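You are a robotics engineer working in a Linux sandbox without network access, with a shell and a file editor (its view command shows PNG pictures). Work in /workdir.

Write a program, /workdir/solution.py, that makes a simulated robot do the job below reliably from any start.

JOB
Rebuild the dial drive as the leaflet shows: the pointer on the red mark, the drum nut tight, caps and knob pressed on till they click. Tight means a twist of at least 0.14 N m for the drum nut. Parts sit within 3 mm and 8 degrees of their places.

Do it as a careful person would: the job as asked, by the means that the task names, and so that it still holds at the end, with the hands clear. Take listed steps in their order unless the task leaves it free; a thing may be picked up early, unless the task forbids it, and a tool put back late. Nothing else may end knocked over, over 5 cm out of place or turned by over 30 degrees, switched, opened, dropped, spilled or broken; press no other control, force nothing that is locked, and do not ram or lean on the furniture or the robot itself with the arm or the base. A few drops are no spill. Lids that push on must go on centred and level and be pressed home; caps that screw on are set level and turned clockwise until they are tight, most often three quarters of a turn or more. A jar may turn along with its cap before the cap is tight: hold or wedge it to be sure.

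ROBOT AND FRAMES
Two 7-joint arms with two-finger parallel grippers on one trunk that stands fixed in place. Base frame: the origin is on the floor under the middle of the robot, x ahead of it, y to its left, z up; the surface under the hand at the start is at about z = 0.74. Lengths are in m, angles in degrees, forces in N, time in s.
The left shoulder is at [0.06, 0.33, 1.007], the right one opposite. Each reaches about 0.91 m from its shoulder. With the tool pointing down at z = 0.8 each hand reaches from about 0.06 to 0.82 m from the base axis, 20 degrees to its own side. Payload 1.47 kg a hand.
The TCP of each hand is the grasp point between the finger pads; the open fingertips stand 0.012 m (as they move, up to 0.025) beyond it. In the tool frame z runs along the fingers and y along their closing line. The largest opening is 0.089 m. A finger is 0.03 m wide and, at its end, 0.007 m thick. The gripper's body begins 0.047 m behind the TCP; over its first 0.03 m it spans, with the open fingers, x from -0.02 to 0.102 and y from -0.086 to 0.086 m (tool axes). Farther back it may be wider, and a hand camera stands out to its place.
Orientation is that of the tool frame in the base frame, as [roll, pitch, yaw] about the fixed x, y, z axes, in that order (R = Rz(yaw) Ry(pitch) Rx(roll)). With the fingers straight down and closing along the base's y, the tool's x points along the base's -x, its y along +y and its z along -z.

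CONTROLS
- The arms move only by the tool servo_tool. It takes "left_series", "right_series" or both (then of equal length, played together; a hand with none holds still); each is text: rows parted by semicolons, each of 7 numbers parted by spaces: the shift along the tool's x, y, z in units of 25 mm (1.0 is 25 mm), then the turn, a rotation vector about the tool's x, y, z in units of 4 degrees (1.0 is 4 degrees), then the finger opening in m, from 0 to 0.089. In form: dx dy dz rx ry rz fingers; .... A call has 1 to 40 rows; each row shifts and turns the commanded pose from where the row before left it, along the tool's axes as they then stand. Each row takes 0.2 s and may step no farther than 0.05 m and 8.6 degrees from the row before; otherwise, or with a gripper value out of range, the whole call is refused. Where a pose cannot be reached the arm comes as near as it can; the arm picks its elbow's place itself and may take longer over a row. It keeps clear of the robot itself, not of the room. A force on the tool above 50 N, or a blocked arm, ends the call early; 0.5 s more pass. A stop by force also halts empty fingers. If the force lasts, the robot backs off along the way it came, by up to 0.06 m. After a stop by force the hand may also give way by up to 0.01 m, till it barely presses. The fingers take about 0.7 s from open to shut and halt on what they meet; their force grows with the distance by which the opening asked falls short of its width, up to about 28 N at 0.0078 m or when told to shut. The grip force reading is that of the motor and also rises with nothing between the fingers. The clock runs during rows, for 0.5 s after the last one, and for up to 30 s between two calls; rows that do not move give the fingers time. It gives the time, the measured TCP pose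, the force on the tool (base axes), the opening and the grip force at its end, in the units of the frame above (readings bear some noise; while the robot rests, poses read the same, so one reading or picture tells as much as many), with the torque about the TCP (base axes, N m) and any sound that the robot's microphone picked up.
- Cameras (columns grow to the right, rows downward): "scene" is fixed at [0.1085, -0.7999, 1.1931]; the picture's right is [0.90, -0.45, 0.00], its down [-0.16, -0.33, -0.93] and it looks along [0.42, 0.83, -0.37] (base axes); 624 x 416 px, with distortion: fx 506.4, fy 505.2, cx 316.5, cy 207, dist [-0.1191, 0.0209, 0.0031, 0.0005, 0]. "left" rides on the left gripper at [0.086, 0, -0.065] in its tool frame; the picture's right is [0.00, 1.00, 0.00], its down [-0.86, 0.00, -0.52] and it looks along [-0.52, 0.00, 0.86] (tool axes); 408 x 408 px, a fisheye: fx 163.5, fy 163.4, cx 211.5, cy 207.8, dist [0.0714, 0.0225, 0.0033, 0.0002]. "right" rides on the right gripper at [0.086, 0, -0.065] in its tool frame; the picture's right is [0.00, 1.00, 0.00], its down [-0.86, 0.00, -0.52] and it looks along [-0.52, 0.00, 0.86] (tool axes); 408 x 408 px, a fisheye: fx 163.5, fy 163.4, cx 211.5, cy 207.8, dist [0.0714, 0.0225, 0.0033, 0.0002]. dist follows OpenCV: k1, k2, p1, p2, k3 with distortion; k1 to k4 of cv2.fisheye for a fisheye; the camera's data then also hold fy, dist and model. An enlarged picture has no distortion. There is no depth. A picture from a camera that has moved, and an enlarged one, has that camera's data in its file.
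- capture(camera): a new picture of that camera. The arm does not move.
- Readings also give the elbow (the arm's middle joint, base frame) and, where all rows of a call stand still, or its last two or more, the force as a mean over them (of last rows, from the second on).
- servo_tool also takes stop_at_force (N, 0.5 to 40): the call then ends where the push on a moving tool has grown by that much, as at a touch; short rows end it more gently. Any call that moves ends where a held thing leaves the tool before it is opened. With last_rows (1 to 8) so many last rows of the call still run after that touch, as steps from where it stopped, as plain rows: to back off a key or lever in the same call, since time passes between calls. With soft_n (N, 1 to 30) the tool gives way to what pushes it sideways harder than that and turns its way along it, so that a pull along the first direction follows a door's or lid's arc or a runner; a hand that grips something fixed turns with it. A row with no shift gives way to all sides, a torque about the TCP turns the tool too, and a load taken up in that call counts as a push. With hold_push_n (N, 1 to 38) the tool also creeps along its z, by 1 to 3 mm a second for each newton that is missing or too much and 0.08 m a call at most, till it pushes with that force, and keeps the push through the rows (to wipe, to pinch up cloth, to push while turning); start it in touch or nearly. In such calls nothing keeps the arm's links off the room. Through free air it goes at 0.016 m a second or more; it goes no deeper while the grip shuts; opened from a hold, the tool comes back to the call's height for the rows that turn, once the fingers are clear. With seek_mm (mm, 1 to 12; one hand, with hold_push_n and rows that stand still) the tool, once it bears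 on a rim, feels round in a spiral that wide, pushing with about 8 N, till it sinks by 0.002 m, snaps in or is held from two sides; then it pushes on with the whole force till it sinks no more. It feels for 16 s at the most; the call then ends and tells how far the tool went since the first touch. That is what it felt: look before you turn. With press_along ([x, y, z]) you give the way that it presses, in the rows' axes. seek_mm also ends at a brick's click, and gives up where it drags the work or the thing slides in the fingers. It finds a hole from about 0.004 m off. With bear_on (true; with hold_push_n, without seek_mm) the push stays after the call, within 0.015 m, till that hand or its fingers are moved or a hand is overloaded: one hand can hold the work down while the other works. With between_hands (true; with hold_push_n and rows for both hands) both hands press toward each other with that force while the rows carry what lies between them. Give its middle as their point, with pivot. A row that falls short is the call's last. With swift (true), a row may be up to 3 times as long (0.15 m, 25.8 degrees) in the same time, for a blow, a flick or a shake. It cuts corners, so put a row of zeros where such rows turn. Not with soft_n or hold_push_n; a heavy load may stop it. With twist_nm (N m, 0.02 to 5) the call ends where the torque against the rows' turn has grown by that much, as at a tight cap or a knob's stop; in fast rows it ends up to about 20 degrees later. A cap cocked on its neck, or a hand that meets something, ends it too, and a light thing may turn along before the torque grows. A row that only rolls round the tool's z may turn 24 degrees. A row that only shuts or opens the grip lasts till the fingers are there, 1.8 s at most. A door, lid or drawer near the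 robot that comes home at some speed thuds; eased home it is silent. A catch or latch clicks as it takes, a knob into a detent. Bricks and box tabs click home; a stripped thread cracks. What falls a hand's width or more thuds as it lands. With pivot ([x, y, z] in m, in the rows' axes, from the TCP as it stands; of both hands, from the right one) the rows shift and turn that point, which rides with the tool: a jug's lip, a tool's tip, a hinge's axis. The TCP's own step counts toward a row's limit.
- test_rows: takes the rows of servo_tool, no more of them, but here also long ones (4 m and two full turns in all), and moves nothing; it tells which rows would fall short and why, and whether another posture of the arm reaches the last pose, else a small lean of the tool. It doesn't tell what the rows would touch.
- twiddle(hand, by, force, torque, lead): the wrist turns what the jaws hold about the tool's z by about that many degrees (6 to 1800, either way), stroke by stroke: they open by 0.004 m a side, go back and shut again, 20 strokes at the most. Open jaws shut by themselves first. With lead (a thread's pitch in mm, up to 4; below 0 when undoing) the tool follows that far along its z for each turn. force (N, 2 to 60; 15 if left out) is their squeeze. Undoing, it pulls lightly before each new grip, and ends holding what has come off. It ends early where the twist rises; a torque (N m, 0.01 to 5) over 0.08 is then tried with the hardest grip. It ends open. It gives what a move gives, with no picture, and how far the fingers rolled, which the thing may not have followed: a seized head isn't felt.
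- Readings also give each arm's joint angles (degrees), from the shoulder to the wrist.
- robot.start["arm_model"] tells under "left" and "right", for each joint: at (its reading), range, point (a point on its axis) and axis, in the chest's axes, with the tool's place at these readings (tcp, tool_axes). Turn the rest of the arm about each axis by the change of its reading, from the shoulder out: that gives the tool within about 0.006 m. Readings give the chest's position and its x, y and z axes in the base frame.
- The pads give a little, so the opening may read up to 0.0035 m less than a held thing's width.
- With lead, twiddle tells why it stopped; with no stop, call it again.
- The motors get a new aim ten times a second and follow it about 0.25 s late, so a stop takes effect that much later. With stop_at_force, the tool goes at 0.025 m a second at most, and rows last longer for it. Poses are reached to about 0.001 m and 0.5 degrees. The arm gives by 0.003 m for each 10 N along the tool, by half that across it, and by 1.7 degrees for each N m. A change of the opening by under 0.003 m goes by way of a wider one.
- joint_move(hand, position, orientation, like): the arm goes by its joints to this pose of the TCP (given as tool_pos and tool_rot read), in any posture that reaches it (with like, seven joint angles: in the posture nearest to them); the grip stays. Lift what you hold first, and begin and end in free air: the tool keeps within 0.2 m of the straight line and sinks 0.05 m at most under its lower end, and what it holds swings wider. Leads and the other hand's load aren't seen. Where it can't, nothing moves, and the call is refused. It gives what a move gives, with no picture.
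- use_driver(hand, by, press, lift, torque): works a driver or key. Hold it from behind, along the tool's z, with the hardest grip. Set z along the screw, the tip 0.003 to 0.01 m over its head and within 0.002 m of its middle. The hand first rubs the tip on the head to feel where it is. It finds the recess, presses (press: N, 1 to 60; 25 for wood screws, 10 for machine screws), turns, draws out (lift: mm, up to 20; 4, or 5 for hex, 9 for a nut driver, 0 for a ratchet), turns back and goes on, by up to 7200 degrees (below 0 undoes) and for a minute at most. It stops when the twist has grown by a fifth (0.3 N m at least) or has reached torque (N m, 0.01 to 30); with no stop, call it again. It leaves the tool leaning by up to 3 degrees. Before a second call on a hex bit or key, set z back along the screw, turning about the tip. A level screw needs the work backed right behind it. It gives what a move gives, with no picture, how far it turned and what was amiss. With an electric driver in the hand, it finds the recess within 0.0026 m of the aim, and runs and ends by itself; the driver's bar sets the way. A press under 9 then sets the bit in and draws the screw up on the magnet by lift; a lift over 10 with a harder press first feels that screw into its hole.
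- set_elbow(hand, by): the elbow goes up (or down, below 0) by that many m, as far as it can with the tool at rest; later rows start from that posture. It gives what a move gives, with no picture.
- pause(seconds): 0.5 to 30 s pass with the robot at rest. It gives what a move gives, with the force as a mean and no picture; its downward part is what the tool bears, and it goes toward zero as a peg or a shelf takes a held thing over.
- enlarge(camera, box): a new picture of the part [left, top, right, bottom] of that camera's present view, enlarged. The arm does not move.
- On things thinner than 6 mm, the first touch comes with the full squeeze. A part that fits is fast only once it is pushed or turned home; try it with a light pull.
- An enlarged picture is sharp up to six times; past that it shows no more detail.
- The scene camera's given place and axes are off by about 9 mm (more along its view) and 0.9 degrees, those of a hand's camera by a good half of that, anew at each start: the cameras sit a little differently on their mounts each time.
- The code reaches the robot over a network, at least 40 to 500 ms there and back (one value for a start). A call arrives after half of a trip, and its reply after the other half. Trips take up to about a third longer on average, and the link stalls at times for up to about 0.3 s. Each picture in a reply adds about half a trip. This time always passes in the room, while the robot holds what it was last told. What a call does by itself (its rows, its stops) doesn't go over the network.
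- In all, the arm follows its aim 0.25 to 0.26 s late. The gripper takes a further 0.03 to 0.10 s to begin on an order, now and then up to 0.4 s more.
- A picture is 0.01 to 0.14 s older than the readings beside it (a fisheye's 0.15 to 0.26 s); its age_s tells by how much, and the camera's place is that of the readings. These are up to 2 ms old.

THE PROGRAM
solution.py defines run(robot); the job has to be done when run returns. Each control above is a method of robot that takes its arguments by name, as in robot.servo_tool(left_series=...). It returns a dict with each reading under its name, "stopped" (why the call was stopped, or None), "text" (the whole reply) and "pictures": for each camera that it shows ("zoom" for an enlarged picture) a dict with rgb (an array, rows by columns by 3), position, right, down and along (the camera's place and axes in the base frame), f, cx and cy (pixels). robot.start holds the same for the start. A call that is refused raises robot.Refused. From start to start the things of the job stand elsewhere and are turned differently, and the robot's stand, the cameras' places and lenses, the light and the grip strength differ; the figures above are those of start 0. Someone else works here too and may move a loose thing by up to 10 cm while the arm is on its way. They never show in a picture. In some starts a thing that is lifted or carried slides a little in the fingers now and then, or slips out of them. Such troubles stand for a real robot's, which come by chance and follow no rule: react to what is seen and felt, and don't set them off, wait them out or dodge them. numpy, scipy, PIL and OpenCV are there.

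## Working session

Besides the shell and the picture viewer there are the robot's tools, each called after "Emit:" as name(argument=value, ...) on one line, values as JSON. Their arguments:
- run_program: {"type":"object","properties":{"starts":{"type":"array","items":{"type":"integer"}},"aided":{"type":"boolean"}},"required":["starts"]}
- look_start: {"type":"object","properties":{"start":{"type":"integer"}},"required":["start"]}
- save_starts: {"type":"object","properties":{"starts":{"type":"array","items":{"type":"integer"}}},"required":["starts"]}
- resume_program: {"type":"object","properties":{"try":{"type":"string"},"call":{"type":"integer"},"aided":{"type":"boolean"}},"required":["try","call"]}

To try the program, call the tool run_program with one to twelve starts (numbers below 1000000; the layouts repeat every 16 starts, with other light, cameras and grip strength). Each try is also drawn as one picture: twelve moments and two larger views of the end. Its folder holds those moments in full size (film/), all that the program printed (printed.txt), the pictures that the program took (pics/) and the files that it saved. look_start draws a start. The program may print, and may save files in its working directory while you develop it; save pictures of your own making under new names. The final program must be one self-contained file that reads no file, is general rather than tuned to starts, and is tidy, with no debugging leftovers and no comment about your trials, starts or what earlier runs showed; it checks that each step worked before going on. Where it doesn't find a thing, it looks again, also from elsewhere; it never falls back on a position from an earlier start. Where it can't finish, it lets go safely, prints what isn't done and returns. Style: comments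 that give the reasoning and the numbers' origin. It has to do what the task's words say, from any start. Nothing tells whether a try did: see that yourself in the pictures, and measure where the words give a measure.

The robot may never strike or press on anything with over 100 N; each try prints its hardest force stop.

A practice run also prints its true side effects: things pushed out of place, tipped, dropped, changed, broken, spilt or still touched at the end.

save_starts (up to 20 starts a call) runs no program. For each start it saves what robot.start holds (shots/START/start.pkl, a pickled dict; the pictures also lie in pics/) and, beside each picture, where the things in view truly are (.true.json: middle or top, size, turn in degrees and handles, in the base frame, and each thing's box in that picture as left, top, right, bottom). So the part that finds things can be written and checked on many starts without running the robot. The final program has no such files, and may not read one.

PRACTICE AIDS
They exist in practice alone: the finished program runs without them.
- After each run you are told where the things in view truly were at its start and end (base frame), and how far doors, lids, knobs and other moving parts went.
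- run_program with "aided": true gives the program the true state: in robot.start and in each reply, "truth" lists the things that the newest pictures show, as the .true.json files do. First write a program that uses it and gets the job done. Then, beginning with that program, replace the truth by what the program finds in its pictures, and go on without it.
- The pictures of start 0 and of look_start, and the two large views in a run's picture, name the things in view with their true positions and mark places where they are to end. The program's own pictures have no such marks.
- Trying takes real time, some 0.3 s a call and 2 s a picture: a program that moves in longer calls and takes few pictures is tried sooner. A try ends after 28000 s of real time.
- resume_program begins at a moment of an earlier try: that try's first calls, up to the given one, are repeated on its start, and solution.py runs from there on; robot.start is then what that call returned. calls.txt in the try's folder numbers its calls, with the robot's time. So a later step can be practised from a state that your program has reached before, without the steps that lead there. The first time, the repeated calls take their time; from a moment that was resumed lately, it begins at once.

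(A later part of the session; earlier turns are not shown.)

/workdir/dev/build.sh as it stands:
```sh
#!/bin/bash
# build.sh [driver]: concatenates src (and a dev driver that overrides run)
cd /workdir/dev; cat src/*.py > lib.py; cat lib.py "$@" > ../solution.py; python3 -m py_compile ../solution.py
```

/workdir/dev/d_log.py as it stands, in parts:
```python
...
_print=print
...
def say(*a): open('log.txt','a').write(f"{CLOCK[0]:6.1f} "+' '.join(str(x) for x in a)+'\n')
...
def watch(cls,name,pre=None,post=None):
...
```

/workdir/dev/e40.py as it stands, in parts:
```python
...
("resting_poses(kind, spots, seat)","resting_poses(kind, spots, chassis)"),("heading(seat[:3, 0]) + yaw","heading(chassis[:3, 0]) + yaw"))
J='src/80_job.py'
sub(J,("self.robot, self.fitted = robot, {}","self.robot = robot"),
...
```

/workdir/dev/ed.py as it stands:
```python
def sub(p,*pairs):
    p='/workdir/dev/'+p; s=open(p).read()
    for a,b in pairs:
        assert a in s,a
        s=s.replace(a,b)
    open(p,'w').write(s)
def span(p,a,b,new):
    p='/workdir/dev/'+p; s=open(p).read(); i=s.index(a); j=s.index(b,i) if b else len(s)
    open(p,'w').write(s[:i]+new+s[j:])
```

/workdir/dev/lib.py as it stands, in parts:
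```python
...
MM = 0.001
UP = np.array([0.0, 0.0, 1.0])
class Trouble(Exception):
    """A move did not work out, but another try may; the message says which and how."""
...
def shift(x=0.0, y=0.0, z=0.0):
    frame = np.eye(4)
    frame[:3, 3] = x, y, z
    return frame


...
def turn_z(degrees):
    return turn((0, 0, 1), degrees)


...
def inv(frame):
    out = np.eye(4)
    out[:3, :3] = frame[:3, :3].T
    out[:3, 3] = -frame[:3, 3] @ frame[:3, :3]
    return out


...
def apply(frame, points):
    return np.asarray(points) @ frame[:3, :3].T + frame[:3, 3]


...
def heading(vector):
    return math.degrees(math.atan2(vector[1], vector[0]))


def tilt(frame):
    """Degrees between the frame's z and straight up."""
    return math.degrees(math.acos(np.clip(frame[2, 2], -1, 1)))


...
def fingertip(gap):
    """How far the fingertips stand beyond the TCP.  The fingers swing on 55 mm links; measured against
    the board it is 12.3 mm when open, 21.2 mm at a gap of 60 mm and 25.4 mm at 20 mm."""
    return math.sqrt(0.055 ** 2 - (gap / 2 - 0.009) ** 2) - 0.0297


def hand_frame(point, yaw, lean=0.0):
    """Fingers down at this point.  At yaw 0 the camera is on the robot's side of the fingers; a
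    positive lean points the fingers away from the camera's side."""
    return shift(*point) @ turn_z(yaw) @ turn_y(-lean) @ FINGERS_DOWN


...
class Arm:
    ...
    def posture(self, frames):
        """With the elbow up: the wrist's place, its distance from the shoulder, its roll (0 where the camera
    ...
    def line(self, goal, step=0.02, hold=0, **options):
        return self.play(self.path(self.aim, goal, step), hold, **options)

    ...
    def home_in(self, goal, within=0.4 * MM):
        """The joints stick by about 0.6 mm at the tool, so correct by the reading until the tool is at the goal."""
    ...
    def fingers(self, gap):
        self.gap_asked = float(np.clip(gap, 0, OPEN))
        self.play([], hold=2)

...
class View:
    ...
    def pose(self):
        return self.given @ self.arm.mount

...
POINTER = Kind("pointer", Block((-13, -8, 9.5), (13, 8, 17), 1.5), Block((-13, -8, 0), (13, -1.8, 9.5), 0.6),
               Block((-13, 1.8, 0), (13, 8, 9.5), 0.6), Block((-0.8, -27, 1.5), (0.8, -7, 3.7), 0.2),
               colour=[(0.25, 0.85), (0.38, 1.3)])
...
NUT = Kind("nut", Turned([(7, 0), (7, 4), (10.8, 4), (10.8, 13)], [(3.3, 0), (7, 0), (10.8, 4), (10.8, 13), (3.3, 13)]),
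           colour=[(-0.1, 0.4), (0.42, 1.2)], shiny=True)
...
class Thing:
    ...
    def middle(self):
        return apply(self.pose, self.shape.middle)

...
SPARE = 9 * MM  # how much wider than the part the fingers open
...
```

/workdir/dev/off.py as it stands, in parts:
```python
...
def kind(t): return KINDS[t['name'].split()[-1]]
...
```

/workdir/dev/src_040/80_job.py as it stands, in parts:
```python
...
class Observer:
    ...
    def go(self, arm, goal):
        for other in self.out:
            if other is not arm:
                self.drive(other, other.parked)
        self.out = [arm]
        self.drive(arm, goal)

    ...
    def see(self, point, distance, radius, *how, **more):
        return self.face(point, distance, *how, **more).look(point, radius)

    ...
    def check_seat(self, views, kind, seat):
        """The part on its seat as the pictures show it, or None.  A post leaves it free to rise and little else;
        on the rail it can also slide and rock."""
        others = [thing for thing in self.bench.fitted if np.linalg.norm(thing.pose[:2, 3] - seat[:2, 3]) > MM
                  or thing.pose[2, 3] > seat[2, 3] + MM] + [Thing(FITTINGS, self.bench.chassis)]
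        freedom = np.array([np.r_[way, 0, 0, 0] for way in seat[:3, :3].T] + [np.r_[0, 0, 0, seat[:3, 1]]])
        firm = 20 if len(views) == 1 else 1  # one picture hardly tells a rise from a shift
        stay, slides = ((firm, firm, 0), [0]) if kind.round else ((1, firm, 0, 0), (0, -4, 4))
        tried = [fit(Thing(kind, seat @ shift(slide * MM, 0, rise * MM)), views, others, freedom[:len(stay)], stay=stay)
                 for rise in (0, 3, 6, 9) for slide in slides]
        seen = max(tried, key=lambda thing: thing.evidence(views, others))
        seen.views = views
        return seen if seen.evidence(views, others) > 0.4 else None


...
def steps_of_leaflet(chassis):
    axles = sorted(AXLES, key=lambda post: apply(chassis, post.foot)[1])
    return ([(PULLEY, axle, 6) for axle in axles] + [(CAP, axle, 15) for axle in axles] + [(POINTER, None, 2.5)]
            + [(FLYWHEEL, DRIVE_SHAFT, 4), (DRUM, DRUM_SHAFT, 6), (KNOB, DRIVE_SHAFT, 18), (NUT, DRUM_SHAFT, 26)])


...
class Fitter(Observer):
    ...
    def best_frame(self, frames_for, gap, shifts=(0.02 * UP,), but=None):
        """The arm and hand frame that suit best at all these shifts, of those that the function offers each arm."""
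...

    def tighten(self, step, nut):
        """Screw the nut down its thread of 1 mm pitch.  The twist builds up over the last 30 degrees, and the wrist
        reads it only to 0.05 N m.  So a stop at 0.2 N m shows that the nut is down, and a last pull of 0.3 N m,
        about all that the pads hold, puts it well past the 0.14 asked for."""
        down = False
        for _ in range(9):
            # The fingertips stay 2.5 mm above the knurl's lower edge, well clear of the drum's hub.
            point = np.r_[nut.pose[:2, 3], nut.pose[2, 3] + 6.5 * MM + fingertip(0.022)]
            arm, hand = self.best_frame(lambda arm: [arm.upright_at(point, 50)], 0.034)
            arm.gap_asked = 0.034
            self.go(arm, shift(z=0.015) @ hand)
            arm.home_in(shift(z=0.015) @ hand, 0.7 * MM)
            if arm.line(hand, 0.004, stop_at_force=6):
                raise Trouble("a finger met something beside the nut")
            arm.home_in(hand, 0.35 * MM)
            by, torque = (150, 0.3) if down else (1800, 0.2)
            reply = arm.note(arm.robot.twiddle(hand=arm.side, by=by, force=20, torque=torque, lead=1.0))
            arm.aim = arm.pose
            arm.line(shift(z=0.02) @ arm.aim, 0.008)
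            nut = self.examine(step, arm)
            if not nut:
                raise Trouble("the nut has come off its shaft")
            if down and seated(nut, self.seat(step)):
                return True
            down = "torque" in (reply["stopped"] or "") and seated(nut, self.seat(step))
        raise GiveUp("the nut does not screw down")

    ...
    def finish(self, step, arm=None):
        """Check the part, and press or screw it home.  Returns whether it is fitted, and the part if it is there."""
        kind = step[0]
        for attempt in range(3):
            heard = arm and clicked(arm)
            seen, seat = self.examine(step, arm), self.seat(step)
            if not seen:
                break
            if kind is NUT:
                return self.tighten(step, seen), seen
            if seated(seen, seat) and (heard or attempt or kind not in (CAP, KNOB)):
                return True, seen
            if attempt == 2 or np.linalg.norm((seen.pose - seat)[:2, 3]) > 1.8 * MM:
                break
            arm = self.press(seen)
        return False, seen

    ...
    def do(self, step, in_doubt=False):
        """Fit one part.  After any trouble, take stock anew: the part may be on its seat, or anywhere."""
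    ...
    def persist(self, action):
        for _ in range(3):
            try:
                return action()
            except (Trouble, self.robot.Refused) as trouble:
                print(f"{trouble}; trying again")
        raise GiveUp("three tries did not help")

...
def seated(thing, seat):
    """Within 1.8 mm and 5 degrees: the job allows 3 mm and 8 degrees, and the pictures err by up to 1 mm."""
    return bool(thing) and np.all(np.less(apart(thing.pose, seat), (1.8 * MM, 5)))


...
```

```bash
cd /workdir && cat dev/src/50_parts.py
```

```text
# ---------------------------------------------------------------- the parts
# A part's frame lies in the middle of its underside, z up as it is fitted.  The sizes are measured, by
# fitting these outlines to close pictures.

class Kind(Shape):
    CELLS = 13  # cells of a template to the part's radius

    def __init__(self, name, *pieces, colour, reversible=False, shiny=False):
        super().__init__(*pieces)
        self.name, self.colour, self.reversible, self.shiny = name, colour, reversible, shiny
        self.round = isinstance(pieces[0], Turned)
        self.height, self.width = self.high[2], self.high[0] - self.low[0]
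        self.middle = np.array([0, 0, self.height / 2])
        self.radius = np.linalg.norm(self.surface - self.middle, axis=1).max()
        self.sample = self.surface[np.random.default_rng(0).choice(len(self.surface), 400, replace=False)]

    def likeness(self, tone):
        """How well the tones suit the part.  Where brass mirrors the lamp it is burnt out, to 225 or more."""
        burnt = tone[..., :2].min(-1) > math.log(220 + 15)
        return np.maximum(likeness(tone, self.colour), np.float32(0.7 * self.shiny) * burnt)

    def templates(self):
        """How the part looks from all sides, 15 degrees apart: its turns (in a camera's axes), and for each
        a flattened picture of its edges and one of its area."""
        size, cell, turns, edges, areas = 2 * self.CELLS + 1, self.radius / self.CELLS, [], [], []
        for polar in range(0, 91 if self.reversible else 181, 15):
            count = max(1, round(24 * math.sin(math.radians(polar))))
            for azimuth in np.arange(1 if self.round else count) * 360 / count:
                toward = turn_z(azimuth) @ turn_y(polar)
                points, tangents = self.edges(self.middle + 0.25 * toward[:3, 2])
                spins = count if self.round else 20
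                for spin in np.arange(spins) * 360 / spins:
                    turned = inv(toward @ turn_x(180) @ turn_z(spin))

                    def cells(points):
                        local = apply(turned, points - self.middle)
                        place = np.rint(local[:, :2] / (1 + local[:, 2:] / 0.25) / cell).astype(int) + self.CELLS
                        return np.clip(place, 0, size - 1) @ (1, size)

                    edge, area = np.zeros((size * size, 2), np.float32), np.zeros(size * size, np.float32)
                    np.add.at(edge, cells(points), -doubled(unit(apply(turned, tangents)[:, :2])) / len(points))
                    area[cells(self.sample)] = 1
                    turns.append(turned)
                    edges.append(edge.T.ravel())
                    areas.append(area / area.sum())
        return turns, np.array(edges), np.array(areas)


# The colours are ranges of log(red / green) and log(green / blue) that hold under warm and cold light.
PULLEY = Kind("pulley", Turned([(11.5, 0), (11.5, 2.6), (9.5, 2.6), (9.5, 6.4), (11.5, 6.4), (11.5, 9)],
                               [(3, 0), (11.5, 0), (11.5, 2.6), (11.5, 6.4), (11.5, 9), (3, 9)]),
              colour=[(-0.05, 0.16), (-0.03, 0.3)], reversible=True)
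CAP = Kind("cap", Turned([(6.45, 0), (6.45, 10.4), (5, 12)], [(3, 0), (6.45, 0), (6.45, 10.4), (5, 12)]),
           colour=[(0.33, 1.5), (-0.05, 0.33)])
POINTER = Kind("pointer", Block((-13, -8, 9.5), (13, 8, 17), 1.5), Block((-13, -8, 0), (13, -1.8, 9.5), 0.6),
               Block((-13, 1.8, 0), (13, 8, 9.5), 0.6), Block((-0.8, -27, 1.5), (0.8, -7, 3.7), 0.2),
               colour=[(0.25, 0.85), (0.38, 1.3)])
FLYWHEEL = Kind("flywheel", Turned([(23.95, 0), (23.95, 14)], [(4.2, 0), (23.95, 0), (23.95, 14), (4.2, 14)]),
                colour=[(-0.07, 0.12), (-0.04, 0.2)], reversible=True)
DRUM = Kind("drum", Turned([(28.9, 0), (28.9, 9), (11, 9), (11, 20)],
                           [(4.2, 0), (28.9, 0), (28.9, 9), (11, 9), (11, 20), (3.2, 20)]),
            colour=[(-0.14, 0.03), (-0.07, 0.15)])
KNOB = Kind("knob", Turned([(15.65, 0), (15.65, 18), (13.7, 20)], [(4.2, 0), (15.65, 0), (15.65, 18), (13.7, 20)]),
            colour=[(-0.1, 0.16), (-0.05, 0.25)])
NUT = Kind("nut", Turned([(7, 0), (7, 4), (10.8, 4), (10.8, 13)], [(3.3, 0), (7, 0), (10.8, 4), (10.8, 13), (3.3, 13)]),
           colour=[(-0.1, 0.4), (0.42, 1.2)], shiny=True)


DIRECTIONS = np.array([turn_z(angle)[:2, 0] for angle in range(0, 180, 15)]).T
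# What is left of the cameras' errors makes two pictures disagree, by up to 0.4 mm each.
SLACK = np.array([(0, 0)] + [0.4 * MM * turn_z(angle)[:2, 0] for angle in range(0, 360, 60)])


class Thing:
    def __init__(self, shape, pose):
        self.shape, self.pose = shape, pose
        self.flat = False  # whether it lies squarely on the ground
        self.views = []  # the close pictures in which it was checked

    @property
    def middle(self):
        return apply(self.pose, self.shape.middle)

    @property
    def top(self):
        return apply(self.pose, self.shape.sample)[:, 2].max()

    @property
    def standing(self):
        """Whether it lies flat, the way up that it is fitted."""
        return self.flat and (tilt(self.pose) < 1 or self.shape.reversible and tilt(self.pose) > 179)

    def turn_from(self, other):
        """Degrees between the two, not counting turns that leave the part as it is."""
        if not self.shape.round:
            return apart(self.pose, other.pose)[1]
        angle = tilt(inv(other.pose) @ self.pose)
        return min(angle, 180 - angle) if self.shape.reversible else angle

    def overlap(self, others):
        """The largest share of this thing's surface that lies within one of the others."""
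        points = apply(self.pose, self.shape.sample)
        return max([other.shape.inside(apply(inv(other.pose), points)).mean() for other in others], default=0.0)

    def edges(self, view, others):
        """Points and tangents (base frame) of the edges that the view should show."""
        points, tangents = self.shape.edges(apply(inv(self.pose), view.eye))
        points, tangents = apply(self.pose, points), tangents @ self.pose[:3, :3].T
        seen = view.sees(points, others)
        return points[seen], tangents[seen]

    def evidence(self, views, others=()):
        """How well the pictures bear the thing out: about 0.7 for a real one, below 0.4 by chance."""
        edge, colour = [], []
        for view in views:
            points, tangents = self.edges(view, others)
            body = apply(self.pose, self.shape.sample[:120])
            body = body[view.sees(body, others)]
            if len(points) > 20 and len(body) > 20:
                pixels, normals = view.across(points, tangents)
                slack = SLACK * (len(views) > 1) * view.f / np.linalg.norm(view.eye - self.middle)
                found = max((view.sample(view.field, pixels + slack[:, None]) * doubled(normals)).sum(-1), key=np.sum)
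                # A tray's rim would pass for a part on its side, but has no edges in one of the directions.
                weights = abs(normals @ DIRECTIONS) ** 8
                weakest = ((found @ weights + 3 * found.mean()) / (weights.sum(0) + 3)).min()
                edge.append(min(found.mean(), weakest + 0.35))
                colour.append(self.shape.likeness(view.sample(view.tone, view.project(body))).mean())
        # Glare and mirrored green spoil a part of the colour.
        return np.mean(edge) * min(1, 0.3 + 1.2 * np.mean(colour)) if edge else 0.0


def trace(view, points, tangents, reach):
    """Follow each edge point's normal to the nearest clear edge within `reach` (m).  Returns how far off that
    lies (m), how clear it is (0 to 1), and the direction in space in which the offset counts."""
    pixel = np.linalg.norm(points - view.eye, axis=1).mean() / view.f
    pixels, normals = view.across(points, tangents)
    tones, steps = view.profiles(pixels, normals, max(2, round(reach / pixel)))
    contrast = np.sqrt(((tones[:, 5:-1] - tones[:, 1:-5]) ** 2).mean(-1))
    # The root keeps a strong edge next door from taking over.
    offset, height = peaks(contrast, steps, np.exp(-(steps / steps[-1]) ** 2) / np.sqrt(contrast + 1e-6))
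    ways = unit(np.cross(tangents, points - view.eye))
    gain = ((view.project(points + 1e-4 * ways) - pixels) * normals).sum(1) / 1e-4
    return offset / gain, height ** 2 / (height ** 2 + 0.05 ** 2), ways


FREE, FLAT = np.eye(6), np.eye(6)[[0, 1, 5]]


def fit(thing, views, others=(), freedom=FREE, reaches=(2.0, 1.4, 1.0, 0.7, 0.5, 0.5), stay=0.0):
    """Move the thing until its edges lie on those in the pictures.  The rows of `freedom` are the shifts and
    turns (base axes, about its middle) that it may make; `reaches` are in mm.  `stay` holds each of these moves
    back as much as so many edge points would."""
    thing, moved, stay = Thing(thing.shape, thing.pose), np.zeros(len(freedom)), stay * np.ones(len(freedom))
    for reach in np.multiply(reaches, MM):
        rows, offsets, weights = [], [], []
        for view in views:
            points, tangents = thing.edges(view, others)
            if len(points) > 5:
                offset, clear, ways = trace(view, points, tangents, reach)
                rows.append(np.c_[ways, np.cross(points - thing.middle, ways)] @ freedom.T)
                offsets.append(offset)
                weights.append(clear * (view.f / np.linalg.norm(thing.middle - view.eye) / 5000) ** 2)
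        if not rows:
            break
        rows, offsets, weights = map(np.concatenate, (rows, offsets, weights))
        damping = 0.05 * freedom @ np.diag([1, 1, 1] + [thing.shape.radius ** 2] * 3) @ freedom.T
        step = np.zeros(len(freedom))
        for _ in range(4):
            robust = weights / (1 + ((offsets - rows @ step) / (0.35 * reach)) ** 2)
            step = np.linalg.solve((rows.T * robust) @ rows + damping + np.diag(stay),
                                   (rows.T * robust) @ offsets - stay * moved)
        moved += step
        thing.pose = shift(*thing.middle) @ nudge(step @ freedom) @ shift(*-thing.middle) @ thing.pose
    return thing


def guesses(kind, view, point, span, count):
    """The poses within `span` of the line of sight through the point that best match the templates."""
    cell, size = kind.radius / kind.CELLS, 2 * kind.CELLS + 1
    facing = shift(*point) @ pointing(point - view.eye)
    border = math.ceil(span / cell)
    tone, seen = view.redraw(flat_grid(facing, (kind.CELLS + border) * cell, cell / 2))
    field = (edge_field(tone, 1.5) * seen[..., None])[::2, ::2]
    colour = np.where(seen, kind.likeness(tone), np.float32(0.5))[::2, ::2]
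    turns, edges, areas = kind.templates
    edge, area = (sliding_window_view(image, (size, size), (0, 1)).reshape((2 * border + 1) ** 2, -1) @ templates.T
                  for image, templates in ((field, edges), (colour, areas)))
    score = edge * (0.2 + area)
    found = []
    for k in np.argsort(-score.max(0)):
        row, column = np.subtract(divmod(score[:, k].argmax(), 2 * border + 1), border) * cell
        thing = Thing(kind, facing @ shift(column, row) @ turns[k] @ shift(*-kind.middle))
        if all(thing.turn_from(other) > 25 for other in found):
            found.append(thing)
        if len(found) == count:
            break
    return found
```

```bash
cd /workdir/dev && python3 - <<'EOF'
from ed import *
sub('src/80_job.py',
('''    def tighten(self, step, nut):
''','''    def straddle(self, arm, hand, gap, kind):
        """Feel the way down until the open fingers stand on both sides of a part that is on the chassis."""
        above = shift(z=0.015) @ hand
        arm.gap_asked = gap
        self.go(arm, above)
        arm.home_in(above, 0.7 * MM)
        if arm.line(hand, 0.004, stop_at_force=6):
            raise Trouble(f"a finger met something beside the {kind.name}")
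        arm.home_in(hand, 0.35 * MM)

    def centre(self, seat, slid):
        """Slide the pointer along its rail onto the mark: pads that close on its ends push it to their middle."""
        point, gap = apply(seat, 12.5 * MM * UP), POINTER.width + SPARE + 2 * abs(slid)  # 3 mm above the rail
        frames = [hand_frame(point, heading(seat[:3, 1]) + half_turn, lean) @ shift(z=-fingertip(POINTER.width))
                  for half_turn in (0, 180) for lean in range(-20, 21, 10)]
        arm, hand = self.best_frame(lambda arm: frames, gap, (0 * UP, 0.02 * UP))
        self.straddle(arm, hand, gap, POINTER)
        arm.fingers(POINTER.width - 2 * MM)  # a squeeze of 7 N
        arm.fingers(gap)
        arm.line(shift(z=0.02) @ arm.aim, 0.008)
        return arm

    def tighten(self, step, nut):
'''),
('''            arm.gap_asked = 0.034
            self.go(arm, shift(z=0.015) @ hand)
            arm.home_in(shift(z=0.015) @ hand, 0.7 * MM)
            if arm.line(hand, 0.004, stop_at_force=6):
                raise Trouble("a finger met something beside the nut")
            arm.home_in(hand, 0.35 * MM)
''','''            self.straddle(arm, hand, 0.034, NUT)
'''),
('''        """Check the part, and press or screw it home.  Returns whether it is fitted, and the part if it is there."""
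''','''        """Check the part; press, slide or screw it home.  Returns whether it is fitted, and the part if it is there."""
'''),
('''            if attempt == 2 or np.linalg.norm((seen.pose - seat)[:2, 3]) > 1.8 * MM:
''','''            slid = (inv(seat) @ seen.pose)[0, 3]
            if kind is POINTER and not attempt and seated(seen, seat @ shift(slid)):
                with contextlib.suppress(OutOfReach):
                    arm = self.centre(seat, slid)
                    continue
            if attempt == 2 or np.linalg.norm((seen.pose - seat)[:2, 3]) > 1.8 * MM:
'''))
EOF
cat > d_ctr.py <<'EOF'

LIMIT=1200; MAXT=6
def ptr_truth(s,tag):
    seat=s.seat(STEP[0]); s.see(apply(s.bench.chassis,(0,0,0)),.25,.15); T=s.robot.last['truth']
    c=next(t for t in T if 'chassis' in t['name']); p=next(t for t in T if 'pointer' in t['name'])
    loc=((np.array(p['centre'])-c['centre'])@turn_z(c['yaw'])[:3,:3]*1000).round(1)
    say('TRUTH',tag,loc,p['tilt'],c['centre'],c['yaw']); _print('TRUTH',tag,loc,p['tilt'],c['centre'],c['yaw'])
STEP=[None]
watch(Fitter,'centre'); watch(Fitter,'straddle',post=lambda s,st,r,arm,hand,*a:f"lean {180-tilt(hand):.0f} roll {arm.posture(hand)[2]:.0f}")
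def rebuild(s):
    s.persist(s.get_bearings); s.persist(s.survey)
    steps=steps_of_leaflet(s.bench.chassis); st=STEP[0]=steps[6]
    end=[k for k in range(3) if steps[k][1].foot[0]<-.1][0]
    for k in (end,end+3,6): s.do(steps[k])
    ptr_truth(s,'fitted')
    for k in (8,): s.do(steps[k])
    for off in (2.6,-4,7):
        s.bench.fitted=[t for t in s.bench.fitted if t.shape is not POINTER]; s.missing[POINTER]+=1
        s.centre(s.seat(st)@shift(off*MM),off*MM); ptr_truth(s,f'moved {off}')
        s.do(st,in_doubt=True); ptr_truth(s,'back')
Fitter.rebuild=rebuild
Fitter.withdraw=lambda s:None
EOF
awk 'length>120' src/*.py; ./build.sh d_log.py d_ctr.py && echo built
```

```text
built
```

Emit:
run_program(starts=[144,140,137,133], aided=true)

```text
start 144: the program ran to its end; ended at 593 s after 349 calls; force stops 0; side effects: none; picture: runs/043_start144/film.png
truly, at the start (base frame, m): dial drive chassis middle [0.68, -0.084, 0.781], turned -95.0 degrees; nylon pulley middle [0.622, 0.16, 0.755], turned -165.0 degrees; nylon pulley middle [0.592, 0.114, 0.755], turned 78.0 degrees; nylon pulley middle [0.442, 0.177, 0.744], turned 123.0 degrees; cord drum middle [0.431, -0.326, 0.761], turned 92.0 degrees; zinc flywheel middle [0.557, -0.259, 0.758], turned -84.0 degrees; orange pointer middle [0.498, 0.084, 0.759], turned 96.0 degrees; red axle cap middle [0.452, -0.074, 0.757], turned 106.0 degrees; red axle cap middle [0.459, -0.152, 0.757], turned 121.0 degrees; red axle cap middle [0.605, -0.356, 0.757], turned 109.0 degrees; drum nut middle [0.426, 0.018, 0.757], turned 176.0 degrees; black drive knob middle [0.545, -0.162, 0.761], turned -26.0 degrees; green job board middle [0.585, -0.115, 0.745], turned -90.0 degrees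; blue t-shirt middle [0.622, 0.338, 0.788]; wash basket middle [0.6, 0.33, 0.765], turned -180.0 degrees
truly, at the end (base frame, m): dial drive chassis middle [0.68, -0.084, 0.781], turned -95.0 degrees; nylon pulley middle [0.622, 0.16, 0.755], turned -165.0 degrees; nylon pulley middle [0.733, 0.024, 0.781], turned 169.0 degrees; nylon pulley middle [0.442, 0.177, 0.744], turned 123.0 degrees; cord drum middle [0.667, -0.02, 0.787], turned 113.0 degrees; zinc flywheel middle [0.557, -0.259, 0.758], turned -84.0 degrees; orange pointer middle [0.718, -0.03, 0.782], turned -95.0 degrees; red axle cap middle [0.452, -0.074, 0.757], turned 106.0 degrees; red axle cap middle [0.733, 0.024, 0.792], turned 141.0 degrees; red axle cap middle [0.485, -0.003, 0.757], turned 160.0 degrees; drum nut middle [0.426, 0.018, 0.757], turned 176.0 degrees; black drive knob middle [0.545, -0.162, 0.761], turned -26.0 degrees; green job board middle [0.585, -0.115, 0.745], turned -90.0 degrees; dial drive leaflet middle [0.889, -0.08, 0.873], turned -97.0 degrees; blue t-shirt middle [0.622, 0.338, 0.788]; wash basket middle [0.6, 0.33, 0.765], turned -180.0 degrees
TRUTH fitted [-57.1  33.1   1. ] 0 [0.68, -0.084, 0.781] -95.0
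TRUTH moved 2.6 [-54.1  33.4   1. ] 0 [0.68, -0.084, 0.781] -95.0
TRUTH back [-57.2  34.1   1. ] 0 [0.68, -0.084, 0.781] -95.0
TRUTH moved -4 [-61.2  33.8   1. ] 0 [0.68, -0.084, 0.781] -95.0
TRUTH back [-56.2  34.2   1. ] 0 [0.68, -0.084, 0.781] -95.0
TRUTH moved 7 [-49.1  33.8   1. ] 0 [0.68, -0.084, 0.781] -95.0
TRUTH back [-57.1  33.1   1. ] 0 [0.68, -0.084, 0.781] -95.0

start 140: the program ran to its end; ended at 673 s after 423 calls; force stops 0; side effects: none; picture: runs/043_start140/film.png
truly, at the start (base frame, m): dial drive chassis middle [0.68, -0.018, 0.781], turned 76.0 degrees; nylon pulley middle [0.47, 0.218, 0.755], turned -15.0 degrees; nylon pulley middle [0.609, 0.193, 0.755], turned -136.0 degrees; nylon pulley middle [0.448, 0.161, 0.755], turned 125.0 degrees; cord drum middle [0.643, -0.219, 0.761], turned 75.0 degrees; zinc flywheel middle [0.399, -0.052, 0.753], turned -134.0 degrees; orange pointer middle [0.475, -0.097, 0.759], turned 61.0 degrees; red axle cap middle [0.528, -0.145, 0.757], turned -56.0 degrees; red axle cap middle [0.529, 0.019, 0.757], turned -41.0 degrees; red axle cap middle [0.547, -0.024, 0.757], turned -68.0 degrees; drum nut middle [0.432, 0.082, 0.757], turned -20.0 degrees; black drive knob middle [0.544, -0.228, 0.761], turned 72.0 degrees; green job board middle [0.585, -0.015, 0.745], turned -90.0 degrees; blue t-shirt middle [0.622, 0.438, 0.788]; wash basket middle [0.6, 0.43, 0.765], turned -180.0 degrees; folded blue t-shirt middle [0.584, -0.464, 0.769], turned -89.0 degrees
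truly, at the end (base frame, m): dial drive chassis middle [0.68, -0.018, 0.781], turned 76.0 degrees; nylon pulley middle [0.47, 0.218, 0.755], turned -15.0 degrees; nylon pulley middle [0.609, 0.193, 0.755], turned -136.0 degrees; nylon pulley middle [0.611, -0.116, 0.781], turned 49.0 degrees; cord drum middle [0.683, -0.083, 0.787], turned 82.0 degrees; zinc flywheel middle [0.399, -0.052, 0.753], turned -134.0 degrees; orange pointer middle [0.634, -0.063, 0.782], turned 76.0 degrees; red axle cap middle [0.61, -0.116, 0.792], turned -47.0 degrees; red axle cap middle [0.529, 0.019, 0.757], turned -41.0 degrees; red axle cap middle [0.547, -0.024, 0.757], turned -68.0 degrees; drum nut middle [0.432, 0.082, 0.757], turned -20.0 degrees; black drive knob middle [0.544, -0.228, 0.761], turned 72.0 degrees; green job board middle [0.585, -0.015, 0.745], turned -90.0 degrees; dial drive leaflet middle [0.928, 0.073, 0.873], turned -90.0 degrees
TRUTH fitted [-56.7  33.3   1. ] 0 [0.68, -0.018, 0.781] 76.0
TRUTH moved 2.6 [-53.8  34.    1. ] 0 [0.68, -0.018, 0.781] 76.0
TRUTH back [-56.7  33.3   1. ] 0 [0.68, -0.018, 0.781] 76.0
TRUTH moved -4 [-59.9  33.5   1. ] 0 [0.68, -0.018, 0.781] 76.0
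TRUTH back [-55.8  33.5   1. ] 0 [0.68, -0.018, 0.781] 76.0
TRUTH moved 7 [-49.7  34.    1. ] 0 [0.68, -0.018, 0.781] 76.0
TRUTH back [-54.8  33.7   1. ] 0 [0.68, -0.018, 0.781] 76.0

start 137: the program ran to its end; ended at 670 s after 394 calls; force stops 0; side effects: none; picture: runs/043_start137/film.png
truly, at the start (base frame, m): dial drive chassis middle [0.558, -0.176, 0.781], turned -62.0 degrees; nylon pulley middle [0.326, -0.038, 0.752], turned 162.0 degrees; nylon pulley middle [0.55, 0.107, 0.755], turned 97.0 degrees; nylon pulley middle [0.568, 0.053, 0.755], turned 77.0 degrees; cord drum middle [0.593, -0.384, 0.761], turned -165.0 degrees; zinc flywheel middle [0.322, -0.383, 0.755], turned 90.0 degrees; orange pointer middle [0.409, -0.006, 0.759], turned -154.0 degrees; red axle cap middle [0.337, -0.105, 0.757], turned 85.0 degrees; red axle cap middle [0.473, 0.073, 0.757], turned 83.0 degrees; red axle cap middle [0.575, 0.008, 0.757], turned -159.0 degrees; drum nut middle [0.352, -0.325, 0.757], turned 0.0 degrees; black drive knob middle [0.293, -0.212, 0.75], turned 27.0 degrees; blue t-shirt middle [0.522, 0.288, 0.788]; wash basket middle [0.5, 0.28, 0.765], turned -180.0 degrees; green job board middle [0.495, -0.161, 0.745], turned -90.0 degrees
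truly, at the end (base frame, m): dial drive chassis middle [0.558, -0.176, 0.781], turned -62.0 degrees; nylon pulley middle [0.326, -0.038, 0.752], turned 162.0 degrees; nylon pulley middle [0.55, 0.107, 0.755], turned 97.0 degrees; nylon pulley middle [0.543, -0.057, 0.781], turned 18.0 degrees; cord drum middle [0.512, -0.131, 0.787], turned 93.0 degrees; zinc flywheel middle [0.322, -0.383, 0.755], turned 90.0 degrees; orange pointer middle [0.561, -0.111, 0.782], turned -62.0 degrees; red axle cap middle [0.543, -0.057, 0.792], turned 77.0 degrees; red axle cap middle [0.473, 0.073, 0.757], turned 83.0 degrees; red axle cap middle [0.575, 0.008, 0.757], turned -159.0 degrees; drum nut middle [0.352, -0.325, 0.757], turned 0.0 degrees; black drive knob middle [0.293, -0.212, 0.75], turned 27.0 degrees; green job board middle [0.495, -0.161, 0.745], turned -90.0 degrees; dial drive leaflet middle [0.809, -0.166, 0.873], turned -93.0 degrees
TRUTH fitted [-56.   33.2   1. ] 0 [0.558, -0.176, 0.781] -62.0
TRUTH moved 2.6 [-52.4  33.5   1. ] 0 [0.558, -0.176, 0.781] -62.0
TRUTH back [-55.5  34.    1. ] 0 [0.558, -0.176, 0.781] -62.0
TRUTH moved -4 [-59.1  33.7   1. ] 0 [0.558, -0.176, 0.781] -62.0
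TRUTH back [-54.6  33.6   1. ] 0 [0.558, -0.176, 0.781] -62.0
TRUTH moved 7 [-49.3  33.    1. ] 0 [0.558, -0.176, 0.781] -62.0
TRUTH back [-56.   33.2   1. ] 0 [0.558, -0.176, 0.781] -62.0

start 133: the program ran to its end; ended at 838 s after 494 calls; force stops 0; side effects: none; picture: runs/043_start133/film.png
truly, at the start (base frame, m): dial drive chassis middle [0.582, -0.059, 0.781], turned -89.0 degrees; nylon pulley middle [0.495, -0.037, 0.755], turned -11.0 degrees; nylon pulley middle [0.466, -0.123, 0.755], turned 29.0 degrees; nylon pulley middle [0.674, -0.034, 0.755], turned 78.0 degrees; cord drum middle [0.641, -0.272, 0.761], turned -69.0 degrees; zinc flywheel middle [0.399, -0.07, 0.758], turned 177.0 degrees; orange pointer middle [0.367, -0.289, 0.753], turned -165.0 degrees; red axle cap middle [0.687, 0.073, 0.757], turned 13.0 degrees; red axle cap middle [0.477, -0.276, 0.757], turned 82.0 degrees; red axle cap middle [0.651, 0.206, 0.757], turned 79.0 degrees; drum nut middle [0.479, 0.165, 0.757], turned -71.0 degrees; black drive knob middle [0.374, -0.147, 0.757], turned 77.0 degrees; green job board middle [0.546, -0.059, 0.745], turned -89.0 degrees; folded blue t-shirt middle [0.534, -0.514, 0.769], turned -89.0 degrees; folded blue t-shirt middle [0.551, -0.509, 0.749], turned -91.0 degrees
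truly, at the end (base frame, m): dial drive chassis middle [0.582, -0.058, 0.781], turned -89.0 degrees; nylon pulley middle [0.495, -0.037, 0.755], turned -11.0 degrees; nylon pulley middle [0.624, 0.054, 0.781], turned 5.0 degrees; nylon pulley middle [0.674, -0.034, 0.755], turned 78.0 degrees; cord drum middle [0.562, 0.004, 0.787], turned -32.0 degrees; zinc flywheel middle [0.399, -0.07, 0.758], turned 177.0 degrees; orange pointer middle [0.615, -0.001, 0.782], turned -89.0 degrees; red axle cap middle [0.687, 0.073, 0.757], turned 13.0 degrees; red axle cap middle [0.624, 0.054, 0.792], turned 102.0 degrees; red axle cap middle [0.651, 0.206, 0.757], turned 79.0 degrees; drum nut middle [0.479, 0.165, 0.757], turned -71.0 degrees; black drive knob middle [0.374, -0.147, 0.757], turned 77.0 degrees; green job board middle [0.546, -0.059, 0.745], turned -89.0 degrees; dial drive leaflet middle [0.877, -0.079, 0.873], turned -76.0 degrees; blue t-shirt middle [0.573, 0.388, 0.788]
TRUTH fitted [-54.4  34.    1. ] 0 [0.582, -0.058, 0.781] -89.0
drum: the drum is not where it was; looking again
TRUTH moved 2.6 [-52.4  33.9   1. ] 0 [0.582, -0.058, 0.781] -89.0
TRUTH back [-55.4  34.    1. ] 0 [0.582, -0.058, 0.781] -89.0
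TRUTH moved -4 [-59.4  34.    1. ] 0 [0.582, -0.058, 0.781] -89.0
TRUTH back [-55.4  34.    1. ] 0 [0.582, -0.058, 0.781] -89.0
TRUTH moved 7 [-48.4  33.9   1. ] 0 [0.582, -0.058, 0.781] -89.0
TRUTH back [-56.4  34.    1. ] 0 [0.582, -0.058, 0.781] -89.0
```

```bash
cd /workdir && for s in 144 140 137 133; do echo == $s; grep -n "TRUTH\|straddle\|check_seat.*pointer\|pick <pointer\|RAISED\|SHORT\|TRAVEL\|unwind" runs/043_start$s/log.txt | cut -c1-150; done; grep -n -B22 -A3 "insert.*pointer" runs/043_start144/log.txt | cut -c1-200
```

```text
== 144
51: 323.2   pick <pointer [488.7  83.3 759.5] t0F> [727.7 -31.3 773.6] -> (l True) 
60: 346.6     check_seat  pointer -> <pointer [727.8 -30.5 782.6] t1> off [0.1 0.9 0.6] ang 0.6 ev 0.79
63: 362.1 TRUTH fitted [-57.1  33.1   1. ] 0 [0.68, -0.084, 0.781] -95.0
78: 414.5   straddle r [718.9 -33.2 809.7] -> None lean 20 roll 39
80: 422.3 TRUTH moved 2.6 [-54.1  33.4   1. ] 0 [0.68, -0.084, 0.781] -95.0
86: 432.0     check_seat  pointer -> <pointer [727.5 -34.  781.8] t1> off [-0.2 -2.5 -0.3] ang 0.6 ev 0.69
89: 441.8     check_seat  pointer -> <pointer [727.4 -34.  781.9] t0> off [-0.3 -2.6 -0.2] ang 0.5 ev 0.74
90: 455.2       straddle r [719.1 -30.6 809.7] -> None lean 20 roll 39
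94: 460.8     check_seat  pointer -> <pointer [727.8 -30.8 782.4] t0> off [0.1 0.6 0.3] ang 0.3 ev 0.64
97: 466.0 TRUTH back [-57.2  34.1   1. ] 0 [0.68, -0.084, 0.781] -95.0
98: 474.0   straddle r [719.5 -26.6 809.7] -> None lean 20 roll 40
100: 481.9 TRUTH moved -4 [-61.2  33.8   1. ] 0 [0.68, -0.084, 0.781] -95.0
106: 491.6     check_seat  pointer -> <pointer [728.1 -27.  782.5] t1> off [0.4 4.5 0.5] ang 0.9 ev 0.72
109: 501.3     check_seat  pointer -> <pointer [728.5 -27.1 782.2] t1> off [0.8 4.3 0.1] ang 0.8 ev 0.70
110: 516.2       straddle r [719.1 -30.6 809.7] -> None lean 20 roll 39
114: 521.8     check_seat  pointer -> <pointer [727.7 -31.  782.5] t0> off [0.  0.2 0.4] ang 0.5 ev 0.64
117: 527.3 TRUTH back [-56.2  34.2   1. ] 0 [0.68, -0.084, 0.781] -95.0
118: 540.1   straddle r [718.5 -37.5 809.7] -> None lean 20 roll 39
120: 548.1 TRUTH moved 7 [-49.1  33.8   1. ] 0 [0.68, -0.084, 0.781] -95.0
126: 557.9     check_seat  pointer -> None None
129: 567.7     check_seat  pointer -> <pointer [727.  -36.6 782.9] t2> off [-0.7 -5.5  0.9] ang 1.8 ev 0.40
130: 581.2       straddle r [719.1 -30.6 809.7] -> None lean 20 roll 39
134: 586.8     check_seat  pointer -> <pointer [727.8 -30.8 782.4] t1> off [0.  0.5 0.3] ang 0.7 ev 0.67
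137: 592.1 TRUTH back [-57.1  33.1   1. ] 0 [0.68, -0.084, 0.781] -95.0
== 140
47: 252.8   pick <pointer [467.2 -93.  759.8] t0F> [624.4 -62.2 773.8] -> (r True) 
56: 272.3     check_seat  pointer -> <pointer [624.5 -62.3 782.5] t0> off [ 0.1 -0.   0.2] ang 0.3 ev 0.67
59: 279.0 TRUTH fitted [-56.7  33.3   1. ] 0 [0.68, -0.018, 0.781] 76.0
82: 344.8   straddle r [625.1 -59.7 811.4] -> None lean 0 roll 40
84: 351.5 TRUTH moved 2.6 [-53.8  34.    1. ] 0 [0.68, -0.018, 0.781] 76.0
90: 360.2     check_seat  pointer -> <pointer [625.  -60.  782.4] t0> off [0.6 2.2 0.1] ang 0.1 ev 0.74
93: 369.1     check_seat  pointer -> <pointer [625.2 -59.9 781.9] t0> off [ 0.8  2.3 -0.4] ang 0.0 ev 0.74
94: 382.1       straddle r [624.4 -62.2 811.4] -> None lean 0 roll 40
98: 387.4     check_seat  pointer -> <pointer [624.4 -62.3 782.8] t1> off [-0.  -0.2  0.5] ang 0.6 ev 0.70
101: 391.6 TRUTH back [-56.7  33.3   1. ] 0 [0.68, -0.018, 0.781] 76.0
102: 403.7   straddle r [623.4 -66.1 811.4] -> None lean 0 roll 40
104: 410.5 TRUTH moved -4 [-59.9  33.5   1. ] 0 [0.68, -0.018, 0.781] 76.0
110: 419.2     check_seat  pointer -> <pointer [623.6 -65.5 782.9] t0> off [-0.9 -3.2  0.6] ang 0.1 ev 0.76
113: 428.2     check_seat  pointer -> <pointer [624.1 -65.5 782. ] t0> off [-0.3 -3.3 -0.3] ang 0.1 ev 0.73
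114: 441.0       straddle r [624.4 -62.2 811.4] -> None lean 0 roll 40
118: 446.4     check_seat  pointer -> <pointer [624.5 -62.  782.5] t1> off [0.  0.1 0.3] ang 0.5 ev 0.69
121: 450.5 TRUTH back [-55.8  33.5   1. ] 0 [0.68, -0.018, 0.781] 76.0
122: 456.1   straddle r [626.2 -55.5 811.4] -> None lean 0 roll 40
124: 463.1 TRUTH moved 7 [-49.7  34.    1. ] 0 [0.68, -0.018, 0.781] 76.0
130: 471.8     check_seat  pointer -> None None
133: 480.9     check_seat  pointer -> None None
157: 616.4   pick <pointer [625.9 -55.7 782.3] t0> [624.4 -62.2 773.8] -> (r True) 
172: 656.3     check_seat  pointer -> <pointer [625.5 -58.5 784.4] t2> off [1.  3.3 2.1] ang 2.4 ev 0.65
175: 666.9     check_seat  pointer -> <pointer [624.9 -61.3 781.5] t3> off [ 0.4  0.5 -0.8] ang 2.5 ev 0.68
178: 672.2 TRUTH back [-54.8  33.7   1. ] 0 [0.68, -0.018, 0.781] 76.0
== 137
107: 383.2   pick <pointer [413.3 -14.8 759.6] t0F> [ 569.4 -106.6  773.7] -> (r True) 
119: 417.2   pick <pointer [406.3 -31.7 759.6] t0F> [ 569.4 -106.6  773.7] -> (r True) 
128: 438.1     check_seat  pointer -> <pointer [ 569.4 -106.6  782.3] t0> off [ 0.  -0.1  0.2] ang 0.0 ev 0.72
131: 445.3 TRUTH fitted [-56.   33.2   1. ] 0 [0.558, -0.176, 0.781] -62.0
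147: 493.1   straddle r [ 570.6 -108.9  811.3] -> None lean 0 roll 175
149: 503.3 TRUTH moved 2.6 [-52.4  33.5   1. ] 0 [0.558, -0.176, 0.781] -62.0
155: 511.2     check_seat  pointer -> <pointer [ 571.  -109.5  781.5] t1> off [ 1.7 -3.1 -0.6] ang 1.4 ev 0.76
158: 519.3     check_seat  pointer -> <pointer [ 571.  -109.6  781.6] t0> off [ 1.7 -3.1 -0.6] ang 0.5 ev 0.76
159: 531.9       straddle r [ 569.4 -106.6  811.3] -> None lean 0 roll 175
163: 536.8     check_seat  pointer -> <pointer [ 569.7 -107.2  782.1] t0> off [ 0.3 -0.6 -0. ] ang 0.4 ev 0.69
166: 544.2 TRUTH back [-55.5  34.    1. ] 0 [0.558, -0.176, 0.781] -62.0
167: 556.7   straddle r [ 567.5 -103.1  811.3] -> None lean 0 roll 176
169: 566.8 TRUTH moved -4 [-59.1  33.7   1. ] 0 [0.558, -0.176, 0.781] -62.0
175: 574.6     check_seat  pointer -> <pointer [ 567.8 -103.8  782.3] t1> off [-1.5  2.7  0.1] ang 0.8 ev 0.74
178: 582.8     check_seat  pointer -> <pointer [ 568.1 -103.9  782.7] t0> off [-1.3  2.8  0.5] ang 0.3 ev 0.77
179: 593.3       straddle r [ 569.4 -106.6  811.3] -> None lean 0 roll 175
183: 598.1     check_seat  pointer -> <pointer [ 569.8 -107.5  782.3] t0> off [ 0.4 -0.8  0.1] ang 0.3 ev 0.72
186: 605.4 TRUTH back [-54.6  33.6   1. ] 0 [0.558, -0.176, 0.781] -62.0
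187: 617.9   straddle r [ 572.7 -112.8  811.3] -> None lean 0 roll 175
189: 627.9 TRUTH moved 7 [-49.3  33.    1. ] 0 [0.558, -0.176, 0.781] -62.0
195: 636.0     check_seat  pointer -> <pointer [ 572.2 -112.   782.3] t2> off [ 3.  -5.7  0.1] ang 1.7 ev 0.73
198: 644.1     check_seat  pointer -> <pointer [ 572.5 -112.2  781.9] t2> off [ 3.3 -5.8 -0.2] ang 2.1 ev 0.76
199: 657.2       straddle r [ 569.4 -106.6  811.3] -> None lean 0 roll 175
203: 662.5     check_seat  pointer -> <pointer [ 569.3 -106.5  782.4] t0> off [-0.   0.   0.2] ang 0.5 ev 0.73
206: 669.9 TRUTH back [-56.   33.2   1. ] 0 [0.558, -0.176, 0.781] -62.0
== 133
57: 321.3   pick <pointer [ 369.5 -297.6  752.9] t25> [624.3  -2.  773.4] -> (r False) 
67: 363.4   pick <pointer [443.3  57.9 759.4] t0F> [624.3  -2.  773.4] -> (r True) 
81: 404.0     check_seat  pointer -> <pointer [624.2  -2.2 782.4] t1> off [-0.1 -0.1  0.5] ang 0.8 ev 0.76
84: 410.4 TRUTH fitted [-54.4  34.    1. ] 0 [0.582, -0.058, 0.781] -89.0
96: 425.3   pick RAISED Trouble('the drum is not where it was')
132: 603.4   straddle r [624.3  -4.6 811. ] -> None lean 0 roll 29
134: 611.2 TRUTH moved 2.6 [-52.4  33.9   1. ] 0 [0.582, -0.058, 0.781] -89.0
140: 620.4     check_seat  pointer -> <pointer [624.3  -4.6 781.6] t1> off [ 0.  -2.7 -0.3] ang 0.7 ev 0.78
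143: 629.3     check_seat  pointer -> <pointer [624.3  -4.5 781.6] t0> off [-0.  -2.6 -0.3] ang 0.2 ev 0.74
144: 647.9       straddle r [624.3  -2.  811. ] -> None lean 0 roll 29
148: 653.3     check_seat  pointer -> <pointer [624.3  -1.9 781.6] t0> off [ 0.   0.1 -0.2] ang 0.5 ev 0.74
151: 658.4 TRUTH back [-55.4  34.    1. ] 0 [0.582, -0.058, 0.781] -89.0
152: 669.7   straddle r [624.2   2.  811. ] -> None lean 0 roll 30
154: 677.9 TRUTH moved -4 [-59.4  34.    1. ] 0 [0.582, -0.058, 0.781] -89.0
160: 687.1     check_seat  pointer -> <pointer [624.3   1.4 781.5] t0> off [-0.   3.4 -0.3] ang 0.2 ev 0.73
163: 696.6     check_seat  pointer -> <pointer [624.3   1.4 781.5] t0> off [ 0.   3.4 -0.4] ang 0.3 ev 0.74
164: 710.3       straddle r [624.3  -2.  811. ] -> None lean 0 roll 29
168: 715.7     check_seat  pointer -> <pointer [624.3  -1.8 782.1] t0> off [-0.   0.2  0.2] ang 0.1 ev 0.71
171: 720.9 TRUTH back [-55.4  34.    1. ] 0 [0.582, -0.058, 0.781] -89.0
172: 732.1   straddle r [624.4  -9.  811. ] -> None lean 0 roll 29
174: 740.2 TRUTH moved 7 [-48.4  33.9   1. ] 0 [0.582, -0.058, 0.781] -89.0
180: 749.4     check_seat  pointer -> None None
183: 758.5     check_seat  pointer -> <pointer [623.5  -7.1 783.9] t3> off [-0.7 -5.5  2. ] ang 2.9 ev 0.44
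188: 782.2   pick <pointer [623.5  -7.1 783.9] t3> [624.3  -2.  773.4] -> (r True) 
202: 830.4     check_seat  pointer -> <pointer [624.2  -2.  780.3] t1> off [-0.1  0.1 -1.6] ang 1.0 ev 0.72
205: 837.1 TRUTH back [-56.4  34.    1. ] 0 [0.582, -0.058, 0.781] -89.0
35- 272.1   pick <cap [ 458.8 -151.5  757. ] t0F> [732.7  24.2 786.1] -> (l True) 
36- 277.4       chassis seen [ 0.56 -0.09] -0.02 124
37- 277.4     glance_at_dial l  -> True 
38- 277.4     check_load l ->  moved [-0.3  0.  -0.1] pitch 2.1
39- 286.4       #153  l {'stop_at_force': 5} z819.0 F [-0.5, 1.0, 0.5] gap 0.0126 STOP  
40- 286.4     lower l [732.6  24.2 817.4] -> 0.001639 
41- 291.5       #155  l {'stop_at_force': 24} z816.5 F [-7.3, 1.4, 15.2] gap 0.0126  snap 
42- 295.1   insert l (cap [-112   43] 15) -> True 
43- 296.5       chassis seen [0.35 0.03] -0.04 124
44- 296.5     glance_at_dial l  -> True 
45- 296.5     check_seat  cap -> <cap [732.7  24.4 792.5] t0> off [0.  0.2 0.5] ang 0.0 ev 0.71
46- 296.5   finish (cap [-112   43] 15) l -> (True <cap [732.7  24.4 792.5] t0>) 
47- 296.5 do (cap [-112   43] 15) -> None [array([  36,   50,  -14,   76,    3,   35, -159])]
48- 296.5     plan <pointer [488.7  83.3 759.5] t0F> [727.7 -31.3 773.6] -> (Plan 4.4l w26 a20 h20 r207 x1 True) 
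49- 308.8       recognise 1 (0.8097 <pointer [488.7  83.1 759.5] t0F>)
50- 323.2     grasp Plan 4.4l w26 a20 h20 r207 x1 <pointer [488.7  83.1 759.5] t0F> -> None 
51- 323.2   pick <pointer [488.7  83.3 759.5] t0F> [727.7 -31.3 773.6] -> (l True) 
52- 331.8       chassis seen [0.51 0.26] 0.03 100
53- 331.8     glance_at_dial l  -> True 
54- 331.8     check_load l ->  moved [-0.2 -0.   1. ] pitch 1.9
55- 342.4       #181  l {'stop_at_force': 5} z809.1 F [1.0, -0.5, 0.5] gap 0.026 STOP  
56- 342.4     lower l [718.7 -30.5 809.5] -> -0.0003649 
57: 345.2   insert l (pointer None 2.5) -> True 
58- 346.6       chassis seen [0.38 0.05] -0.06 105
59- 346.6     glance_at_dial l  -> True 
60- 346.6     check_seat  pointer -> <pointer [727.8 -30.5 782.6] t1> off [0.1 0.9 0.6] ang 0.6 ev 0.79
```

```bash
cd /workdir/dev && python3 - <<'EOF'
from ed import *
sub('src/80_job.py',("((1, firm, 0, 0), (0, -4, 4))","((1, firm, 0, 0), (0, -4, 4, -8, 8))"))
EOF
cat > d_lim.py <<'EOF'

LIMIT=640; MAXT=0
_pl=Arm.play
def pl(a,fr,hold=0,**o):
    r=_pl(a,fr,hold,**o)
    if 'insert' in TAG and o: say('         play',o.get('stop_at_force'),(a.pose[:3,3]*1000).round(1),a.force,a.reply[a.side+'_torque'],bool(r))
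    return r
Arm.play=pl
EOF
./build.sh d_log.py d_lim.py && echo ok
```

```text
ok
```

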